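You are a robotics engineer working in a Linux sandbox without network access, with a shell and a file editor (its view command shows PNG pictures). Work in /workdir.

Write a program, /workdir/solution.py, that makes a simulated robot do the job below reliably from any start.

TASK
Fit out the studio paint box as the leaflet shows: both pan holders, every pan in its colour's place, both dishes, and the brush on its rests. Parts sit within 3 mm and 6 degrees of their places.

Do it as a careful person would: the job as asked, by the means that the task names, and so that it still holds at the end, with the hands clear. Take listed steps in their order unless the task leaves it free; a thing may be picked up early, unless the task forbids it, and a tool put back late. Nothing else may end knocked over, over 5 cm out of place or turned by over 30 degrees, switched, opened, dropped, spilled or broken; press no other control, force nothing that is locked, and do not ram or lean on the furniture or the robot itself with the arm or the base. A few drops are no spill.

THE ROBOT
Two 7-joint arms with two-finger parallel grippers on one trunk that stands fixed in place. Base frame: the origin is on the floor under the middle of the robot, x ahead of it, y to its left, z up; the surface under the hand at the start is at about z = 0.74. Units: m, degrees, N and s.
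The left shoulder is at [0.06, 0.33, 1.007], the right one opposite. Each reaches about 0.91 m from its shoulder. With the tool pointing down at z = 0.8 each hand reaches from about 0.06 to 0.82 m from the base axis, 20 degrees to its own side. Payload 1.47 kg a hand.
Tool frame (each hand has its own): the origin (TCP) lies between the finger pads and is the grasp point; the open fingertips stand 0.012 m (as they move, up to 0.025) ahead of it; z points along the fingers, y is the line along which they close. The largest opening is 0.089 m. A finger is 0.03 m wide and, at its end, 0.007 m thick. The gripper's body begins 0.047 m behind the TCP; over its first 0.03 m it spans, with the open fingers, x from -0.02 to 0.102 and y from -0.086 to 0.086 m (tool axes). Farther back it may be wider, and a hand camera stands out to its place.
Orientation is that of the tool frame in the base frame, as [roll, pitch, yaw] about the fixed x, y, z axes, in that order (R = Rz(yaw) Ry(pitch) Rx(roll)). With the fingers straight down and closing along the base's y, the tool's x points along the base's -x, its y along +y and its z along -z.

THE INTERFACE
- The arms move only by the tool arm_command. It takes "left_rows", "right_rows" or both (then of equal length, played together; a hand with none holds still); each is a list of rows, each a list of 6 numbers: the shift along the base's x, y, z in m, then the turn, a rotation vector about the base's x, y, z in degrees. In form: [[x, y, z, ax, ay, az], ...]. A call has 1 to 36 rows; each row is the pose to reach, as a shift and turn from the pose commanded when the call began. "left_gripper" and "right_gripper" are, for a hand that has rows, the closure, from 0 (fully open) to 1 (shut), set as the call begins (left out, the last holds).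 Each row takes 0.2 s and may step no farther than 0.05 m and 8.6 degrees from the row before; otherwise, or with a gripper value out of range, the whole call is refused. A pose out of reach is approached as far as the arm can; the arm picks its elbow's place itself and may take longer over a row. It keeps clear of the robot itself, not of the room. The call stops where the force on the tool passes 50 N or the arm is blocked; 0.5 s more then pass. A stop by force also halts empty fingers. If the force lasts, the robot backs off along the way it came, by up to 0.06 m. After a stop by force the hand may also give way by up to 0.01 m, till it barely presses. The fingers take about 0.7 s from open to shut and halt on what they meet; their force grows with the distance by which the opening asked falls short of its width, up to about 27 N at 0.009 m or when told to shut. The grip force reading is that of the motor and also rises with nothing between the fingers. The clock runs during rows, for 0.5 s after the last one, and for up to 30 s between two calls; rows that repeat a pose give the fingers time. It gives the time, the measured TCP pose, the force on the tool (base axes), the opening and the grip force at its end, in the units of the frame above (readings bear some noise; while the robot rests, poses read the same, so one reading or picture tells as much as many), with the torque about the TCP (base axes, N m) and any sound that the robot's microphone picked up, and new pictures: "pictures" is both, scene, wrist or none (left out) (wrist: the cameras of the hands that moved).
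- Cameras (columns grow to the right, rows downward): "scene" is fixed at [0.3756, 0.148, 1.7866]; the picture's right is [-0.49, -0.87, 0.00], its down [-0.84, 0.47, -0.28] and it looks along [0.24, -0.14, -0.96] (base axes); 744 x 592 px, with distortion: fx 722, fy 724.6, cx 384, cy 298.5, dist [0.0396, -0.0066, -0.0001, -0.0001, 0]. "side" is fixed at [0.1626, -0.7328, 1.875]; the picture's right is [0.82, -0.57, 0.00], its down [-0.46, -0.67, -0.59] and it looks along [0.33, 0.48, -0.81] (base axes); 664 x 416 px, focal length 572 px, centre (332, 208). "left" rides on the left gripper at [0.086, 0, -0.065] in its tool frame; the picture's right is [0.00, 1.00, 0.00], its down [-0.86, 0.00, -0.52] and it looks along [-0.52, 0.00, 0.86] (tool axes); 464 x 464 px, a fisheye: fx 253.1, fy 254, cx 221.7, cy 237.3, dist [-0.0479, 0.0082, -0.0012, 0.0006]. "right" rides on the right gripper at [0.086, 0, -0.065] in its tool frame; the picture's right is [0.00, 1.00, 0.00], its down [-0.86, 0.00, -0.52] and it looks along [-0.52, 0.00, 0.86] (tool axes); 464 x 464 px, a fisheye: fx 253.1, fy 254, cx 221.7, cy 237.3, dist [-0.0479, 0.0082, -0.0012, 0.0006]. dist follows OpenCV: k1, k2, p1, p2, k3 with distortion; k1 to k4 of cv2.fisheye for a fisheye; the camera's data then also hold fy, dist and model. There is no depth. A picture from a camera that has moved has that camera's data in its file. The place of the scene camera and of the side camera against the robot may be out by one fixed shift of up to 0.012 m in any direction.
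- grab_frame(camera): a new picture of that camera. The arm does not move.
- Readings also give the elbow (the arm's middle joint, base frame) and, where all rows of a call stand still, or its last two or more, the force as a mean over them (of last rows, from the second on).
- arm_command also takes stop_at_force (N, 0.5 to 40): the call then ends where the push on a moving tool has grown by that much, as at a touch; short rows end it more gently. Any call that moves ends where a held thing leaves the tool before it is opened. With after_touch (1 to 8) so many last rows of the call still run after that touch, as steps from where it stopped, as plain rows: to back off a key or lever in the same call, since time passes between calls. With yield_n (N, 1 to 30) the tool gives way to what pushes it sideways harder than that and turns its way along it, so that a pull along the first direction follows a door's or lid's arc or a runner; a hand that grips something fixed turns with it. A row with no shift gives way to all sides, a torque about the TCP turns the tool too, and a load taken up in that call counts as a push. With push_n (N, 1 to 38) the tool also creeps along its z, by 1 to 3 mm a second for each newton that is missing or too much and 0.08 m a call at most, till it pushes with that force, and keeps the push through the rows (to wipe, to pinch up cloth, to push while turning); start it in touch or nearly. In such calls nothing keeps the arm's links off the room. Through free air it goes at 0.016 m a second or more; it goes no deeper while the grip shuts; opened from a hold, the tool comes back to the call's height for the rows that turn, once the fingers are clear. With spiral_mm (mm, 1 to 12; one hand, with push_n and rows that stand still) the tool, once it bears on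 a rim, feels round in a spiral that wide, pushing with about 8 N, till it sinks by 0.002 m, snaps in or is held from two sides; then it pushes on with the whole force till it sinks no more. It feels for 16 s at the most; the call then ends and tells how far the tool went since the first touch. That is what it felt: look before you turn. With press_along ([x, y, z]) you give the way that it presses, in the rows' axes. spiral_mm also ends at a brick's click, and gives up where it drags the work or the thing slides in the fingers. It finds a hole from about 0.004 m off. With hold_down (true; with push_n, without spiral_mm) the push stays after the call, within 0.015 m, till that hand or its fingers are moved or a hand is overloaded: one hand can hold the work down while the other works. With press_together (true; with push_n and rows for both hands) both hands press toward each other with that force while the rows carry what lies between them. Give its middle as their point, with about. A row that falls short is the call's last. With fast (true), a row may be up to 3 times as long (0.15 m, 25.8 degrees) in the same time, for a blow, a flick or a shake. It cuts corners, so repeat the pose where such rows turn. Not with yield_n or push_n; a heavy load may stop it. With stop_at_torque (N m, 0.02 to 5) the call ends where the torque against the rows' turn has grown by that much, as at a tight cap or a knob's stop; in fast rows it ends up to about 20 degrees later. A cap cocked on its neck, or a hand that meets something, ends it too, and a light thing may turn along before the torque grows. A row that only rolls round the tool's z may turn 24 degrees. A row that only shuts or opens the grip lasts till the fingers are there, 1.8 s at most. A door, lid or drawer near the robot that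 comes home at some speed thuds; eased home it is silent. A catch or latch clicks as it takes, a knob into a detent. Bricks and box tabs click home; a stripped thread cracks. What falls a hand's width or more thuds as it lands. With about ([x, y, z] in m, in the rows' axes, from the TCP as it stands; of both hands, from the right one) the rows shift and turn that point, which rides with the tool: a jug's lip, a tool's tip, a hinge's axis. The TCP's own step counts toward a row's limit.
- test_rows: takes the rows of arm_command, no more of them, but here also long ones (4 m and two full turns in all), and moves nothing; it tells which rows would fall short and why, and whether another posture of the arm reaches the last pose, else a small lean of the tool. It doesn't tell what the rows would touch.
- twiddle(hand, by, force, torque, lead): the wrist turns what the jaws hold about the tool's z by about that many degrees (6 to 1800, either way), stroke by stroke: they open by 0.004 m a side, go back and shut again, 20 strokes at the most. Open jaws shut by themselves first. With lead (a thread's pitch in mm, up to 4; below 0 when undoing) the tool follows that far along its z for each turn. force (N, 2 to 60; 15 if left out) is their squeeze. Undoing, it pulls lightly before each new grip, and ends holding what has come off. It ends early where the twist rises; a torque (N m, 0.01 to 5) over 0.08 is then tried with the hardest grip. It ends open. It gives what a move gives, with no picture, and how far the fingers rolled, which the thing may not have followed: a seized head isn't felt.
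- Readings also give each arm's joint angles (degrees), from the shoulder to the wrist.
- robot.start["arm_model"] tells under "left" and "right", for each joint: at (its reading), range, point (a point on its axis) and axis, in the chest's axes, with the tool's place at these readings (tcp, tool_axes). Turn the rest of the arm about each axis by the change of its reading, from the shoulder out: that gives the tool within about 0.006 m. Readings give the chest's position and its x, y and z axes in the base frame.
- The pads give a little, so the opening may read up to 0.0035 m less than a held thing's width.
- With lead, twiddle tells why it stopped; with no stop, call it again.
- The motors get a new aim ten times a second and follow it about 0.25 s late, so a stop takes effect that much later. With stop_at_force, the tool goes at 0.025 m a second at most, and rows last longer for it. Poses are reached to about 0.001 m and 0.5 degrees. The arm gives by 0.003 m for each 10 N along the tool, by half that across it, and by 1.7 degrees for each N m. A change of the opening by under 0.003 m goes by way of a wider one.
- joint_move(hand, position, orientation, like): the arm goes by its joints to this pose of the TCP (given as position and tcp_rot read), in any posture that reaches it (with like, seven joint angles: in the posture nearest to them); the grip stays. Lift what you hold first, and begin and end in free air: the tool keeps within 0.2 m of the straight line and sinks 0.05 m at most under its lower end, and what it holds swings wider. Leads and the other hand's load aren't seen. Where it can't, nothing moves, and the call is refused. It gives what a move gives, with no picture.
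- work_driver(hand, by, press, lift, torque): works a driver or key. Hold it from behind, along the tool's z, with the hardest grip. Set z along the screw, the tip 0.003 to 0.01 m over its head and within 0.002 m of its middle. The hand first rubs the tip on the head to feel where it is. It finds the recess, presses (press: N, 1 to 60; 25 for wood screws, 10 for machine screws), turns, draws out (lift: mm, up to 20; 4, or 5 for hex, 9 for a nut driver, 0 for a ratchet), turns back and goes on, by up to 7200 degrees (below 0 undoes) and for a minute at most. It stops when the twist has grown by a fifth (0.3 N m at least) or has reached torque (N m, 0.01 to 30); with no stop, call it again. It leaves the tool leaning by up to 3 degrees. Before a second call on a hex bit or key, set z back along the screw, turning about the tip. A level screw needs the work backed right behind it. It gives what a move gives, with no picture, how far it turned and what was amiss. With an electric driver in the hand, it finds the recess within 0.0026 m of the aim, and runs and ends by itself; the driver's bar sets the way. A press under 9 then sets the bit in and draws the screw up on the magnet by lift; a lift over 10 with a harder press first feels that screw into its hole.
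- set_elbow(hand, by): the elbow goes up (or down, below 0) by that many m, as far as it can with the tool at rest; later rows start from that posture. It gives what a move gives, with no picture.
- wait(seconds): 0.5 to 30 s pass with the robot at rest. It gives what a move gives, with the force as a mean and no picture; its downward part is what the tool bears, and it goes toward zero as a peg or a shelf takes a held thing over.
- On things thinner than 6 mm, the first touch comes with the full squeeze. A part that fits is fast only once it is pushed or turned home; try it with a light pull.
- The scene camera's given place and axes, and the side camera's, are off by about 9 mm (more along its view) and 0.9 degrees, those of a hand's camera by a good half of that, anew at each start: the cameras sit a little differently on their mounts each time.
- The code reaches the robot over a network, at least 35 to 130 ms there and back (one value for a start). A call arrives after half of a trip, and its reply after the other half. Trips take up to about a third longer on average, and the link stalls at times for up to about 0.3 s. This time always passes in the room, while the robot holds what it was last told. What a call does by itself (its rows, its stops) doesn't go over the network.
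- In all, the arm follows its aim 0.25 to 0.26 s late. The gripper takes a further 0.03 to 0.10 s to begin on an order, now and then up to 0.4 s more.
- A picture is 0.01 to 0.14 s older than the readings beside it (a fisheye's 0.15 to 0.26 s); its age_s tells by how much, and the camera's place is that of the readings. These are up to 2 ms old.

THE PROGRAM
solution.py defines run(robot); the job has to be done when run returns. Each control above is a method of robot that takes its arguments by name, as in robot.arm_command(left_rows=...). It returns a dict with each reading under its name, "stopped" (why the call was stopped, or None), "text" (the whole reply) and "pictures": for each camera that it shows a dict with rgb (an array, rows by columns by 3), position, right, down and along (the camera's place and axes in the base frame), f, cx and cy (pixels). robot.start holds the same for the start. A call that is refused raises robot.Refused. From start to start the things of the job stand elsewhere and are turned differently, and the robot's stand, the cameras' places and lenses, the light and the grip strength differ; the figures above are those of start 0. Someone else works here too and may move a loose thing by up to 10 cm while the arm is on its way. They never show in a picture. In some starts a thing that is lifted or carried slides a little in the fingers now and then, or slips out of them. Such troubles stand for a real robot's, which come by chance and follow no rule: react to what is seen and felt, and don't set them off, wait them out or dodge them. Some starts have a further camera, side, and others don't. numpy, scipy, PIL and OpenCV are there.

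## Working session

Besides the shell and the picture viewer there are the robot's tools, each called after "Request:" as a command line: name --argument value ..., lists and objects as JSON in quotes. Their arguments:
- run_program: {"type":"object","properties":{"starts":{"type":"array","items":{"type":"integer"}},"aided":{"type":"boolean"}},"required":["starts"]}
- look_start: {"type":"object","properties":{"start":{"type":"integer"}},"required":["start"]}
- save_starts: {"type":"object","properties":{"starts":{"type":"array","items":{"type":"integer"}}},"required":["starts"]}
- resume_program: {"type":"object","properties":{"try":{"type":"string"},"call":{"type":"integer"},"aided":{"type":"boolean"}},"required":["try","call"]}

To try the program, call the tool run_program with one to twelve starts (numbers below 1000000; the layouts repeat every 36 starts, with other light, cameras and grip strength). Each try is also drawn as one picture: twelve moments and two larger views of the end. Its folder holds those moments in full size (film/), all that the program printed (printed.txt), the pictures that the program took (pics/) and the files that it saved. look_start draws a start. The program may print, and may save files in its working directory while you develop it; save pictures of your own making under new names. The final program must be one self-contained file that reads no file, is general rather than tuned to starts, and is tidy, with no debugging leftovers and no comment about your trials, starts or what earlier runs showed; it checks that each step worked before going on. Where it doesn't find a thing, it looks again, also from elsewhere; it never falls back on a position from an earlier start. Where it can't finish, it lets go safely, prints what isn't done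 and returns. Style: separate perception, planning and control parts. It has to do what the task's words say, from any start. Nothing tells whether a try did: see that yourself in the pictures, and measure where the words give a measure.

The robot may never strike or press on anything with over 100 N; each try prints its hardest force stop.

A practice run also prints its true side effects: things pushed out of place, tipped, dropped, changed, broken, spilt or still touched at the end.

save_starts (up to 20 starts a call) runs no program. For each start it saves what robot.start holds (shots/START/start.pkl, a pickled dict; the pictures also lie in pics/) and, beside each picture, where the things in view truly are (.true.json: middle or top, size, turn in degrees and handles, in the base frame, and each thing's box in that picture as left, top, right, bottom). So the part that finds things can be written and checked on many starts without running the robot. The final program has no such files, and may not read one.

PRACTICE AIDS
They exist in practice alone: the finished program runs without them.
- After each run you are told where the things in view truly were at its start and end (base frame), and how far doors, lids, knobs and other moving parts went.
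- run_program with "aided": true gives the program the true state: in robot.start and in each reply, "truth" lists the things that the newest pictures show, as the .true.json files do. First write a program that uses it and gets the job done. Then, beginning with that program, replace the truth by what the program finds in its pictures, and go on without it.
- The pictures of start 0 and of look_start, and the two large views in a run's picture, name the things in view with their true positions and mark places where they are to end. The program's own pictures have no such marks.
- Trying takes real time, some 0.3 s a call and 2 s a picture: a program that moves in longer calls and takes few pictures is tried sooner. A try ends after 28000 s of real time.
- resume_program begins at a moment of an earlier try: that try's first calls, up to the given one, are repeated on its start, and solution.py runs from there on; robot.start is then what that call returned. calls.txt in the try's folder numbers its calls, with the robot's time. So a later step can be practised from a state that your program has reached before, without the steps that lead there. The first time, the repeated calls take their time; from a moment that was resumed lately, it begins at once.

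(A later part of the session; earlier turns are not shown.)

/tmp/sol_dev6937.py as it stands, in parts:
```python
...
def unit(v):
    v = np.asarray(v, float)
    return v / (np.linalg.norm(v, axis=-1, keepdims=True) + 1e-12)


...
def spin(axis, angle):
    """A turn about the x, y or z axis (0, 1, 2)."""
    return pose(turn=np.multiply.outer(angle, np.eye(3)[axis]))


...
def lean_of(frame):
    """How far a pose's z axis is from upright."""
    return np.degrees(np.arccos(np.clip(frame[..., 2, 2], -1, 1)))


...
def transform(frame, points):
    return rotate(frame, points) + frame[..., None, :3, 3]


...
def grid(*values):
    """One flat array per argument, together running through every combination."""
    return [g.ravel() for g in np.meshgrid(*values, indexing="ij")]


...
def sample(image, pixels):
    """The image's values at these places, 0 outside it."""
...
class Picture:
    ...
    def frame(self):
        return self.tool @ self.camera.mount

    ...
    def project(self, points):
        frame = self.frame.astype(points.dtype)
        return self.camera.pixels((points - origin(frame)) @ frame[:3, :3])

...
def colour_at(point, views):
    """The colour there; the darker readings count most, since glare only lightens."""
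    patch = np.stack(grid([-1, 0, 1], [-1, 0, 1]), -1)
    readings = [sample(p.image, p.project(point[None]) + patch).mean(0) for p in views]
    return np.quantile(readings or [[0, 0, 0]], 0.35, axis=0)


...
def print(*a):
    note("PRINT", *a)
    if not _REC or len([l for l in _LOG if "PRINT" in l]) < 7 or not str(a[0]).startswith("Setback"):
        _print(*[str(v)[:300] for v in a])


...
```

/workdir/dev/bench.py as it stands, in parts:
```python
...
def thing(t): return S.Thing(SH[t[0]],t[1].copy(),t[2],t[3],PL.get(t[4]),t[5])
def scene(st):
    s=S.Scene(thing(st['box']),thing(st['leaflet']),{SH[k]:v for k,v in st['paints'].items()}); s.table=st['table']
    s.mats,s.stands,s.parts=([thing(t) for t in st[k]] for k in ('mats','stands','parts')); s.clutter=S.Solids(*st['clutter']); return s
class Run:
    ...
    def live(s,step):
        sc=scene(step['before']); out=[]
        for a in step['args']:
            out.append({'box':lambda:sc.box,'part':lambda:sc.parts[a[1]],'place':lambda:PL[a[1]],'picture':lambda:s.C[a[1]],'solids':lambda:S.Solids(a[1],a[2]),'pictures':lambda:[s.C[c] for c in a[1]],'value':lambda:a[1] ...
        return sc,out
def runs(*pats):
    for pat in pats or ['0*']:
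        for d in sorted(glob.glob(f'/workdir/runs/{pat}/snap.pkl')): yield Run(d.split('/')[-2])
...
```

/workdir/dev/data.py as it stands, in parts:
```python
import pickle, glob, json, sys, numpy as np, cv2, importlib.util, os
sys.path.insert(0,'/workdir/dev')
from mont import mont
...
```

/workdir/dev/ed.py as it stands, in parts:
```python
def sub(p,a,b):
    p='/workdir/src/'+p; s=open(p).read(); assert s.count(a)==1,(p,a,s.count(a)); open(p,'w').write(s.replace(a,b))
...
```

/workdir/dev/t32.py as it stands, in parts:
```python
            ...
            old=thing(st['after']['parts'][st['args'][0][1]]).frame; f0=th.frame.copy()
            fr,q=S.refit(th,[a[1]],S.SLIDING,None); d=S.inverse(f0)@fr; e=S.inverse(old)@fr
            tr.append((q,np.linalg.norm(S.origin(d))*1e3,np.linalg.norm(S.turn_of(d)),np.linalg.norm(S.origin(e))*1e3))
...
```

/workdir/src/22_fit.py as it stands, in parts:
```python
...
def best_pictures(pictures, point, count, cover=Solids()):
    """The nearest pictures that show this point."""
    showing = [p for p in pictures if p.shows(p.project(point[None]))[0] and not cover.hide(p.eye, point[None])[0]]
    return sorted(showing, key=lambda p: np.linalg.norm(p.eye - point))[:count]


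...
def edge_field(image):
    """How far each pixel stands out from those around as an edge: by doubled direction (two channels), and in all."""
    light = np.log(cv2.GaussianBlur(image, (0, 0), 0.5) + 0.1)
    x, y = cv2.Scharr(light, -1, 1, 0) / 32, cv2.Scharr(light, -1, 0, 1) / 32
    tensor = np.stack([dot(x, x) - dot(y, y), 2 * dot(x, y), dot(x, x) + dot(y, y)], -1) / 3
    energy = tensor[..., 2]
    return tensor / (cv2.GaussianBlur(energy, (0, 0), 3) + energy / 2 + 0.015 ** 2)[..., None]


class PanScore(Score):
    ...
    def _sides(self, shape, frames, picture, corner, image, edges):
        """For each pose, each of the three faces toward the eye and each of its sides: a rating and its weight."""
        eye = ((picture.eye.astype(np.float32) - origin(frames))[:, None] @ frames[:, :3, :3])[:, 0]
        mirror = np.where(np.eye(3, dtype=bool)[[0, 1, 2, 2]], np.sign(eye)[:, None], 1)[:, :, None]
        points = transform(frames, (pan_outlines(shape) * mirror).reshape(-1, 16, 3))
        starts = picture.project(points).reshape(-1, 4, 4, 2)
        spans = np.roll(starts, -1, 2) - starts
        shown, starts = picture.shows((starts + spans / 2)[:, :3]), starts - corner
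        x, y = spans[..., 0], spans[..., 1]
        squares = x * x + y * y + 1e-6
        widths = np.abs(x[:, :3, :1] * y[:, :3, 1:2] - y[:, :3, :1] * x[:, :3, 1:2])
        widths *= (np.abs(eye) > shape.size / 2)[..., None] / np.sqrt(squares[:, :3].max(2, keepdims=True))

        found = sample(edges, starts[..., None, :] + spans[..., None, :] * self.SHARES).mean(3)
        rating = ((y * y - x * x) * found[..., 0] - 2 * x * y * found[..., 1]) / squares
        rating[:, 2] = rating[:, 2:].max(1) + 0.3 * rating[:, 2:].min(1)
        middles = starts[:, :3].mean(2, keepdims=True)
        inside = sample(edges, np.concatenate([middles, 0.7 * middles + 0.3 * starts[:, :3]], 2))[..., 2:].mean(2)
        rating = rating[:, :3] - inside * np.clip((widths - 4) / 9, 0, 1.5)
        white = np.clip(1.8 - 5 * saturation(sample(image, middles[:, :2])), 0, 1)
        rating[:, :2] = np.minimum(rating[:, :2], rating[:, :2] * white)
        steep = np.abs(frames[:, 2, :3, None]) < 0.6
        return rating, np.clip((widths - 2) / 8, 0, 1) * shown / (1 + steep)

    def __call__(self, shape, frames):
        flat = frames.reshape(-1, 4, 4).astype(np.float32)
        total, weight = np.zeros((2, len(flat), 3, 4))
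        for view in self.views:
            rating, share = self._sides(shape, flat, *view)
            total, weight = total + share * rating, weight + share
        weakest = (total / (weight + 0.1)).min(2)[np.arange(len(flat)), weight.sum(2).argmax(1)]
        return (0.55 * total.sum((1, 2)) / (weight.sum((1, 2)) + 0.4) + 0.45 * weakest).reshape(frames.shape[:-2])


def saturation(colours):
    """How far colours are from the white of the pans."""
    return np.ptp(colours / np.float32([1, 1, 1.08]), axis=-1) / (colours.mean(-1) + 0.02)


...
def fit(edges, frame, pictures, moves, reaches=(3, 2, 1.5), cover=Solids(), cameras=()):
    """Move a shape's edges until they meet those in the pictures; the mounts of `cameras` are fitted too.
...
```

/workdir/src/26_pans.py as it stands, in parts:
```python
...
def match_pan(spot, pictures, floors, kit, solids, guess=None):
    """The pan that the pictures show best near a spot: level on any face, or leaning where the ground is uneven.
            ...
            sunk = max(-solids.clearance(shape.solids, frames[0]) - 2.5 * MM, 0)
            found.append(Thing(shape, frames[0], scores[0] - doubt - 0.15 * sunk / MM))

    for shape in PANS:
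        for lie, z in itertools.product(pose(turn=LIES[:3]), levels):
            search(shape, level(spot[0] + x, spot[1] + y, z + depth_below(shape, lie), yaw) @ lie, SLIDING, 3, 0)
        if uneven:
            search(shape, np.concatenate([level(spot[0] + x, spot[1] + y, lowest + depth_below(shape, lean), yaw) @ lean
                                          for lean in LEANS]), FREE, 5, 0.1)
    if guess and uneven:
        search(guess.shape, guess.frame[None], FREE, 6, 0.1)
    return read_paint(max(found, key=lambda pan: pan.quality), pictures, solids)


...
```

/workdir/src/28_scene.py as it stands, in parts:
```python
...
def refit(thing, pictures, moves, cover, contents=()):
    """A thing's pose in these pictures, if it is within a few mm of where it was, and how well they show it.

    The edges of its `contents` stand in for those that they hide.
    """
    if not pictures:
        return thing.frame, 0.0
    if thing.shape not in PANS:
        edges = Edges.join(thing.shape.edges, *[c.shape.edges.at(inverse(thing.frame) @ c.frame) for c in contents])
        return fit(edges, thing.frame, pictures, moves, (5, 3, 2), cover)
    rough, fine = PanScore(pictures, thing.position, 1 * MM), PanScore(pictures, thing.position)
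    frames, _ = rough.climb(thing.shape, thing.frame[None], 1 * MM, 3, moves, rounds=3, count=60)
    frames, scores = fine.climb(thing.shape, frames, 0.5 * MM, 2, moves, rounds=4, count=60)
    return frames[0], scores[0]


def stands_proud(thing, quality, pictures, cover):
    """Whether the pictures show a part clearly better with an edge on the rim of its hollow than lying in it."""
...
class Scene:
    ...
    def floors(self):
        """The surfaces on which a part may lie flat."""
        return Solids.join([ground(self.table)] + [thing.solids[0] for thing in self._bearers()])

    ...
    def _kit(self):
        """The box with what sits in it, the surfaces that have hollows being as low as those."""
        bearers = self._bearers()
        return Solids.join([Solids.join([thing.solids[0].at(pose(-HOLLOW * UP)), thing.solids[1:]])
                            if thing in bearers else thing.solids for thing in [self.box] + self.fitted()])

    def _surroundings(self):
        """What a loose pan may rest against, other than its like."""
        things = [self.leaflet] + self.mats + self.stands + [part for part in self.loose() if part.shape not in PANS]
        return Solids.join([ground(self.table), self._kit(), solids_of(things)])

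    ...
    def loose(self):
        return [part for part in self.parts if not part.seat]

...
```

```bash
cd /workdir && python3 - <<'E'
import sys; sys.path.insert(0,'/workdir/dev')
from ed import *
sub('22_fit.py','''    return tensor / (cv2.GaussianBlur(energy, (0, 0), 3) + energy / 2 + 0.015 ** 2)[..., None]''',
'''    faint = np.float32([0.015, 0.015, 0.04])
    return tensor / ((cv2.GaussianBlur(energy, (0, 0), 3) + energy / 2)[..., None] + faint ** 2)''')
sub('22_fit.py','+ 0.3 * rating[:, 2:].min(1)','+ 0.15 * rating[:, 2:].min(1)')
sub('22_fit.py','''        steep = np.abs(frames[:, 2, :3, None]) < 0.6
        return rating, np.clip((widths - 2) / 8, 0, 1) * shown / (1 + steep)
''','''        return rating, np.clip((widths - 2) / 12, 0, 1) * shown
''')
sub('22_fit.py','''        weakest = (total / (weight + 0.1)).min(2)[np.arange(len(flat)), weight.sum(2).argmax(1)]
        return (0.55 * total.sum((1, 2)) / (weight.sum((1, 2)) + 0.4) + 0.45 * weakest).reshape(frames.shape[:-2])
''','''        mean = total.sum((1, 2)) / (weight.sum((1, 2)) + 0.3)
        weakest = (total / (weight + 0.07)).min(2)[np.arange(len(flat)), weight.sum(2).argmax(1)]
        return (mean + weakest).reshape(frames.shape[:-2]) / 2
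''')
s=open('/workdir/src/26_pans.py').read().replace('FREE, 5, 0.1','FREE, 5, 0.12').replace('FREE, 6, 0.1','FREE, 6, 0.12'); open('/workdir/src/26_pans.py','w').write(s)
sub('28_scene.py','''    return frames[0], scores[0]


def stands''','''    if lean_of(thing.frame) < 60:
        frames[0], _ = fit(thing.shape.edges, frames[0], pictures, moves, (2.5, 1.5), cover)
    return frames[0], scores[0]


def stands''')
E
cd dev; sed -i 's/fr,q=S.refit(th,\[a\[1\]\],S.SLIDING,None)/fr,q=S.refit(th,[a[1]],S.SLIDING,S.Solids())/; s/S.SLIDING,None)/S.SLIDING,S.Solids())/g; s/if q<0.55 or not st\[.result.\] or tr\[-1\]\[1\]>2 or tr\[-1\]\[2\]>5/if q<0.5 or (st["result"] and tr[-1][3]>.6)/; s/or not st\[.result.\] or q<.55/or q<.5/' t32.py; python3 t32.py
cat > t41.py <<'E'
from bench import *
MM=1e-3
def rim(pan,frame,pictures,solids):
    along,side=S.grid([-0.5,0,0.5],[-1,1]); border=np.r_[np.c_[along,side],np.c_[side,along]]
    rings=np.array([np.c_[border*(pan.shape.size[:2]/2-i),np.full(len(border),pan.shape.size[2]/2)] for i in np.array([3.5,2,1.3,.65,0])*MM])
    normal,points=frame[:3,2],S.transform(frame,rings); spot=points[0].mean(0)+3*MM*(S.UP-normal*normal[2])
    views=S.best_pictures([p for p in pictures if S.unit(p.eye-spot)@normal>.3],spot,5,solids)
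    if not views: return None
    L=np.log(np.array([S.sample(p.image,p.project(points)).mean(2) for p in views])+.02); d=L[:,1:]-L[:,:1]
    return S.saturation(S.colour_at(spot,views)),np.median(np.quantile(d.max(1),.35,axis=1)),np.median(d[:,2].mean(1)),np.median(np.median(d[:,1:3].max(1),axis=1)),np.median(d[:,1].mean(1))
rows={}
for R in runs():
    for st in R.steps:
        if st['kind']=='match_again':
            sc,(part,pics)=R.live(st)
            if part.shape not in S.PANS: continue
            sc.parts.remove(part); pans=[S.match_pan(part.position,pics,sc.floors(),sc._kit(),sc._surroundings(),part)]
        elif st['kind']=='update':
            sc,a=R.live(st); pics=a[0]; sc=scene(st['after'])
            pans=[S.match_pan(p.position,pics,sc.floors(),sc._kit(),sc._surroundings()) for p in sc.loose() if p.shape in S.PANS and (S.lean_of(p.frame)>60 or S.saturation(p.tint)<.12 and p.tint.mean()>.3)]
        else: continue
        for pan in pans:
            if pan.quality<.45: continue
            a,b=(rim(pan,f,pics,sc._surroundings()) for f in (pan.frame,pan.frame@S.spin(1,180))); side=S.lean_of(pan.frame)>60; k=st['kind'][:5]
            if a and a[0]<.15 and pan.tint.mean()>.17: rows.setdefault((k,'grey','side' if side else 'up'),[]).append(a)
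            if b: rows.setdefault((k,'base','side' if side else 'up'),[]).append(b)
np.set_printoptions(precision=2,suppress=True)
for k,v in sorted(rows.items()): print(k,len(v),np.quantile(v,[0,.1,.5,.9,1],axis=0).T.tolist() and '\n'+str(np.quantile(v,[0,.1,.5,.9,1],axis=0).T))
E
python3 t41.py
```

```text
confirm 0 165 False ['0 confirm full pan 7 False 1 [-3.0 -0.6 0.0|0.0 0.0 0.1] 0.94']
confirm 0 169 False ['0 confirm full pan 7 False 3 [-2.5 -0.5 0.0|0.0 0.0 0.1] 0.88']
track 0 255 True <half pan 557.5,-216.7,748.5 y-65 l90 q0.54> q0.70 [0.6 0.0 0.6|0.0 3.2 -0.0]
track 0 313 False <half pan 638.7,-317.1,753.0 y-119 l180 q0.44> q0.22 [0.7 2.2 0.0|0.0 0.0 17.4]
track 0 338 True <half pan 637.7,-319.1,753.0 y-71 l180 q0.49> q0.74 [-1.8 -0.1 0.0|-0.0 0.0 -1.3]
track 0 382 False <half pan 399.3,-11.9,744.0 y-83 l180 q0.34> q0.02 [-1.5 1.5 0.0|0.0 -0.0 6.2]
track 14 224 True <half pan 534.9,-454.2,744.4 y57 l0 q0.81> q0.65 [1.2 0.9 0.0|0.0 0.0 2.1]
confirm 14 286 True ['0 confirm half pan 6 True 1 [-0.2 -0.4 0.0|0.0 0.0 1.1] 0.37']
track 14 298 False <half pan 817.7,-318.6,744.4 y-175 l180 q0.50> q0.25 [2.2 -0.5 0.0|0.0 0.0 2.8]
track 14 323 False <half pan 818.1,-318.2,744.4 y180 l180 q0.46> q0.37 [2.7 -0.5 0.0|0.0 0.0 1.2]
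track 14 348 False <half pan 818.2,-318.2,744.4 y178 l180 q0.46> q0.24 [2.7 -0.8 0.0|-0.0 0.0 -0.0]
track 14 374 True <half pan 814.3,-318.3,747.4 y1 l90 q0.52> q0.46 [-0.0 -0.1 -1.4|-1.3 0.0 0.0]
track 14 439 True <half pan 403.2,0.2,747.4 y12 l90 q0.45> q0.85 [-0.0 -0.2 -2.1|-0.0 0.0 0.0]
confirm 22 161 False ['0 confirm full pan 7 False 1 [-3.4 -0.2 0.0|0.0 0.0 0.1] 0.92']
confirm 22 164 False ['0 confirm full pan 7 False 3 [-3.1 -0.7 0.0|0.0 0.0 0.0] 0.87']
confirm 22 273 False ['0 confirm half pan 7 False 3 [-0.5 -0.2 0.0|0.0 0.0 -0.1] 0.23']
track 26 85 True <full pan 866.7,221.8,743.6 y49 l0 q0.74> q0.30 [-0.2 -4.9 0.0|0.0 0.0 0.8]
track 26 313 False <half pan 568.8,-462.7,743.6 y154 l0 q0.71> q-0.06 [0.5 -1.3 0.0|0.0 0.0 -2.8]
track 26 335 False <half pan 568.9,-462.9,743.6 y154 l0 q0.69> q-0.01 [0.7 -4.1 0.0|0.0 0.0 2.5]
track 26 357 False <half pan 568.7,-462.8,743.6 y156 l0 q0.71> q-0.03 [0.5 -3.6 0.0|0.0 0.0 -4.2]
track 26 380 False <half pan 569.0,-462.4,743.6 y155 l0 q0.70> q0.06 [0.4 -4.2 0.0|0.0 0.0 8.2]
track 26 406 True <half pan 568.7,-462.8,743.6 y155 l0 q0.70> q-0.06 [0.3 -1.2 0.0|0.0 0.0 -2.9]
track 4 112 False <full pan 922.8,227.7,743.7 y50 l0 q0.74> q0.08 [-3.9 2.3 0.0|0.0 0.0 3.6]
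track 4 392 True <half pan 743.0,-184.1,746.7 y90 l90 q0.51> q0.69 [-0.0 -0.5 -3.3|0.7 0.0 -0.0]
track 4 425 False <full pan 466.3,-81.7,761.7 y131 l0 q0.32> q-0.04 [0.1 1.0 0.0|0.0 0.0 -16.4]
track 8 86 True <full pan 721.1,149.9,743.8 y116 l0 q0.76> q0.86 [1.2 0.4 0.0|0.0 0.0 0.7]
track 8 121 True <full pan 689.9,486.1,750.0 y157 l24 q0.64> q0.80 [0.0 0.0 -0.0|0.1 -0.3 -0.7]
track 8 151 True <full pan 616.1,494.2,748.3 y101 l90 q0.64> q0.80 [-0.0 -0.5 -2.4|0.3 0.0 -0.0]
track 8 171 True <half pan 794.5,-170.6,743.8 y16 l0 q0.74> q0.45 [1.5 -0.3 0.0|0.0 0.0 2.9]
track 9 215 True <half pan 726.9,-155.3,744.7 y59 l0 q0.70> q0.69 [-1.5 -0.5 0.0|0.0 0.0 3.1]
171 [[-0.06  0.23  0.88  1.    1.08]
 [ 0.04  0.33  0.83  2.38  4.95]
 [ 0.    0.04  0.86  4.02 17.44]
 [ 0.01  0.02  0.09  2.04  4.56]]
neg 742 [-0.04  0.13  0.23  0.74]
118 [[ 0.37  0.61  0.83  0.95  0.97]
 [-1.34 -0.56  0.05  0.93  1.59]
 [-0.6  -0.46 -0.02  0.45  0.53]
 [-2.34 -0.73  0.23  1.28  1.89]]
('match', 'base', 'side') 19 
[[ 0.03  0.04  0.06  0.08  0.08]
 [-0.06 -0.01  0.07  0.28  0.51]
 [-0.05  0.02  0.1   0.31  0.44]
 [ 0.02  0.03  0.13  0.27  0.5 ]
 [-0.04 -0.    0.04  0.15  0.26]]
('match', 'grey', 'side') 4 
[[0.02 0.02 0.04 0.05 0.05]
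 [0.35 0.36 0.45 0.54 0.54]
 [0.34 0.35 0.36 0.38 0.39]
 [0.19 0.23 0.32 0.34 0.34]
 [0.19 0.2  0.21 0.21 0.21]]
('match', 'grey', 'up') 13 
[[0.02 0.03 0.05 0.07 0.07]
 [0.27 0.27 0.35 0.39 0.39]
 [0.22 0.24 0.3  0.35 0.37]
 [0.25 0.28 0.34 0.37 0.38]
 [0.16 0.17 0.18 0.2  0.21]]
('updat', 'base', 'side') 31 
[[0.02 0.03 0.05 0.07 0.14]
 [0.03 0.1  0.2  0.35 0.4 ]
 [0.09 0.13 0.21 0.34 0.45]
 [0.13 0.14 0.23 0.35 0.45]
 [0.05 0.1  0.14 0.23 0.32]]
('updat', 'grey', 'side') 13 
[[0.02 0.03 0.06 0.11 0.12]
 [0.07 0.31 0.49 1.   1.02]
 [0.16 0.25 0.47 0.77 0.78]
 [0.08 0.26 0.47 0.89 0.89]
 [0.12 0.19 0.36 0.6  0.62]]
('updat', 'grey', 'up') 55 
[[0.01 0.02 0.07 0.08 0.1 ]
 [0.08 0.11 0.22 0.86 1.09]
 [0.08 0.11 0.18 0.81 1.01]
 [0.1  0.13 0.22 0.82 1.04]
 [0.09 0.11 0.15 0.63 0.82]]
```

```bash
cd /workdir && wc -l src/*.py && cat dev/build.sh && cat dev/hook.py
```

```text
   209 src/00_head.py
    38 src/10_hand.py
   242 src/12_shapes.py
    89 src/20_camera.py
   222 src/22_fit.py
   209 src/24_find.py
   122 src/26_pans.py
   279 src/28_scene.py
    92 src/30_reach.py
    84 src/32_grips.py
   177 src/34_plan.py
   115 src/40_control.py
   362 src/50_job.py
  2240 total
#!/bin/sh
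cd /workdir; cat src/*.py dev/hook.py > solution.py; python -c "import solution"


# ---- dev hook (not part of the final program) ----
import pickle as _pickle, time as _time, traceback as _tb, os as _os

_LOG = []
_REC = None
_MOST_CALLS = 620


def _fmt(v):
    if isinstance(v, Thing):
        p = v.position / MM
        return "<%s %.1f,%.1f,%.1f y%.0f l%.0f q%.2f%s>" % (v.shape.name, *p, yaw_of(v.frame), lean_of(v.frame), v.quality, " S" if v.seat else "")
    if isinstance(v, Transfer):
        t = v.part.frame @ v.pick
        return "%s %s -> %s w%.0f/%.0f lean%.0f cost%.2f tip%s" % (v.side, _fmt(v.part), v.place.name if v.place else "aside" + _fmt(v.goal), v.grips.width / MM, v.grips.opening / MM, 180 - lean_of(t), v.cost, np.round(origin(inverse(v.hold)) / MM - [0, 0, tip_reach(v.grips.width) / MM], 1))
    if isinstance(v, Scene):
        ch = {id(p): k.name for k, p in v.choice().items()}
        return "\n   ".join([""] + ["%s %s" % (ch.get(id(p), "-"), _fmt(p)) for p in v.loose() + v.stands + v.mats + [v.box, v.leaflet]] + ["missing " + str([p.name for p in v.empty_places() if p.name not in ch.values()]) + " clutter %d" % len(v.clutter)])
    if isinstance(v, np.ndarray) and v.shape == (4, 4):
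        return "[%.1f %.1f %.1f|%.1f %.1f %.1f]" % (*(origin(v) / MM), *turn_of(v))
    if isinstance(v, (float, np.floating)):
        return "%.2f" % v
    return str(v)


def note(*a):
    if a[0] in ("track", "box"):
        d = nudge(pose(), origin(a[2]) - a[1].position, turn_of(a[2] @ inverse(a[1].frame)))
        a = (a[0], a[1].shape.name, d, a[3])
    line = "%d %s" % (len(_REC.log) - 1 if _REC else 0, " ".join(_fmt(v) for v in a))
    _LOG.append(line)
    if _REC and _REC.live:
        with open("log.txt", "a") as f:
            f.write(line + "\n")


_print = print


def print(*a):
    note("PRINT", *a)
    if not _REC or len([l for l in _LOG if "PRINT" in l]) < 7 or not str(a[0]).startswith("Setback"):
        _print(*[str(v)[:300] for v in a])


class _Recorder:
    def __init__(self, robot, live=True):
        self._robot, self.Refused, self.start, self.log, self.live = robot, robot.Refused, robot.start, [], live
        self._add("start", {}, robot.start)

    def _add(self, name, kw, reply):
        self.log.append(name)
        if not self.live:
            return
        reply = dict(reply)
        if reply.get("pictures"):
            reply["pictures"] = {k: dict(v, rgb=cv2.imencode(".png", v["rgb"])[1]) for k, v in reply["pictures"].items()}
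        with open("rec.pkl", "ab") as f:
            _pickle.dump((name, kw, reply), f)

    def __getattr__(self, name):
        def call(**kw):
            if len(self.log) > _MOST_CALLS:
                raise RuntimeError("call budget used up")
            try:
                reply = getattr(self._robot, name)(**kw)
            except self.Refused as e:
                self._add(name, kw, {"refused": str(e)})
                raise
            self._add(name, kw, reply)
            return reply
        return call


_plain_run = run


def run(robot):
    global _REC
    cv2.setNumThreads(1)
    Job.MOST_SETBACKS = 8
    _REC = _Recorder(robot)
    t0, c0 = _time.time(), _time.process_time()
    try:
        _plain_run(_REC)
    except Exception:
        _print(_tb.format_exc()[-900:])
        note(_tb.format_exc())
    _print("calls %d real %.0fs cpu %.0fs" % (len(_REC.log), _time.time() - t0, _time.process_time() - c0))
```

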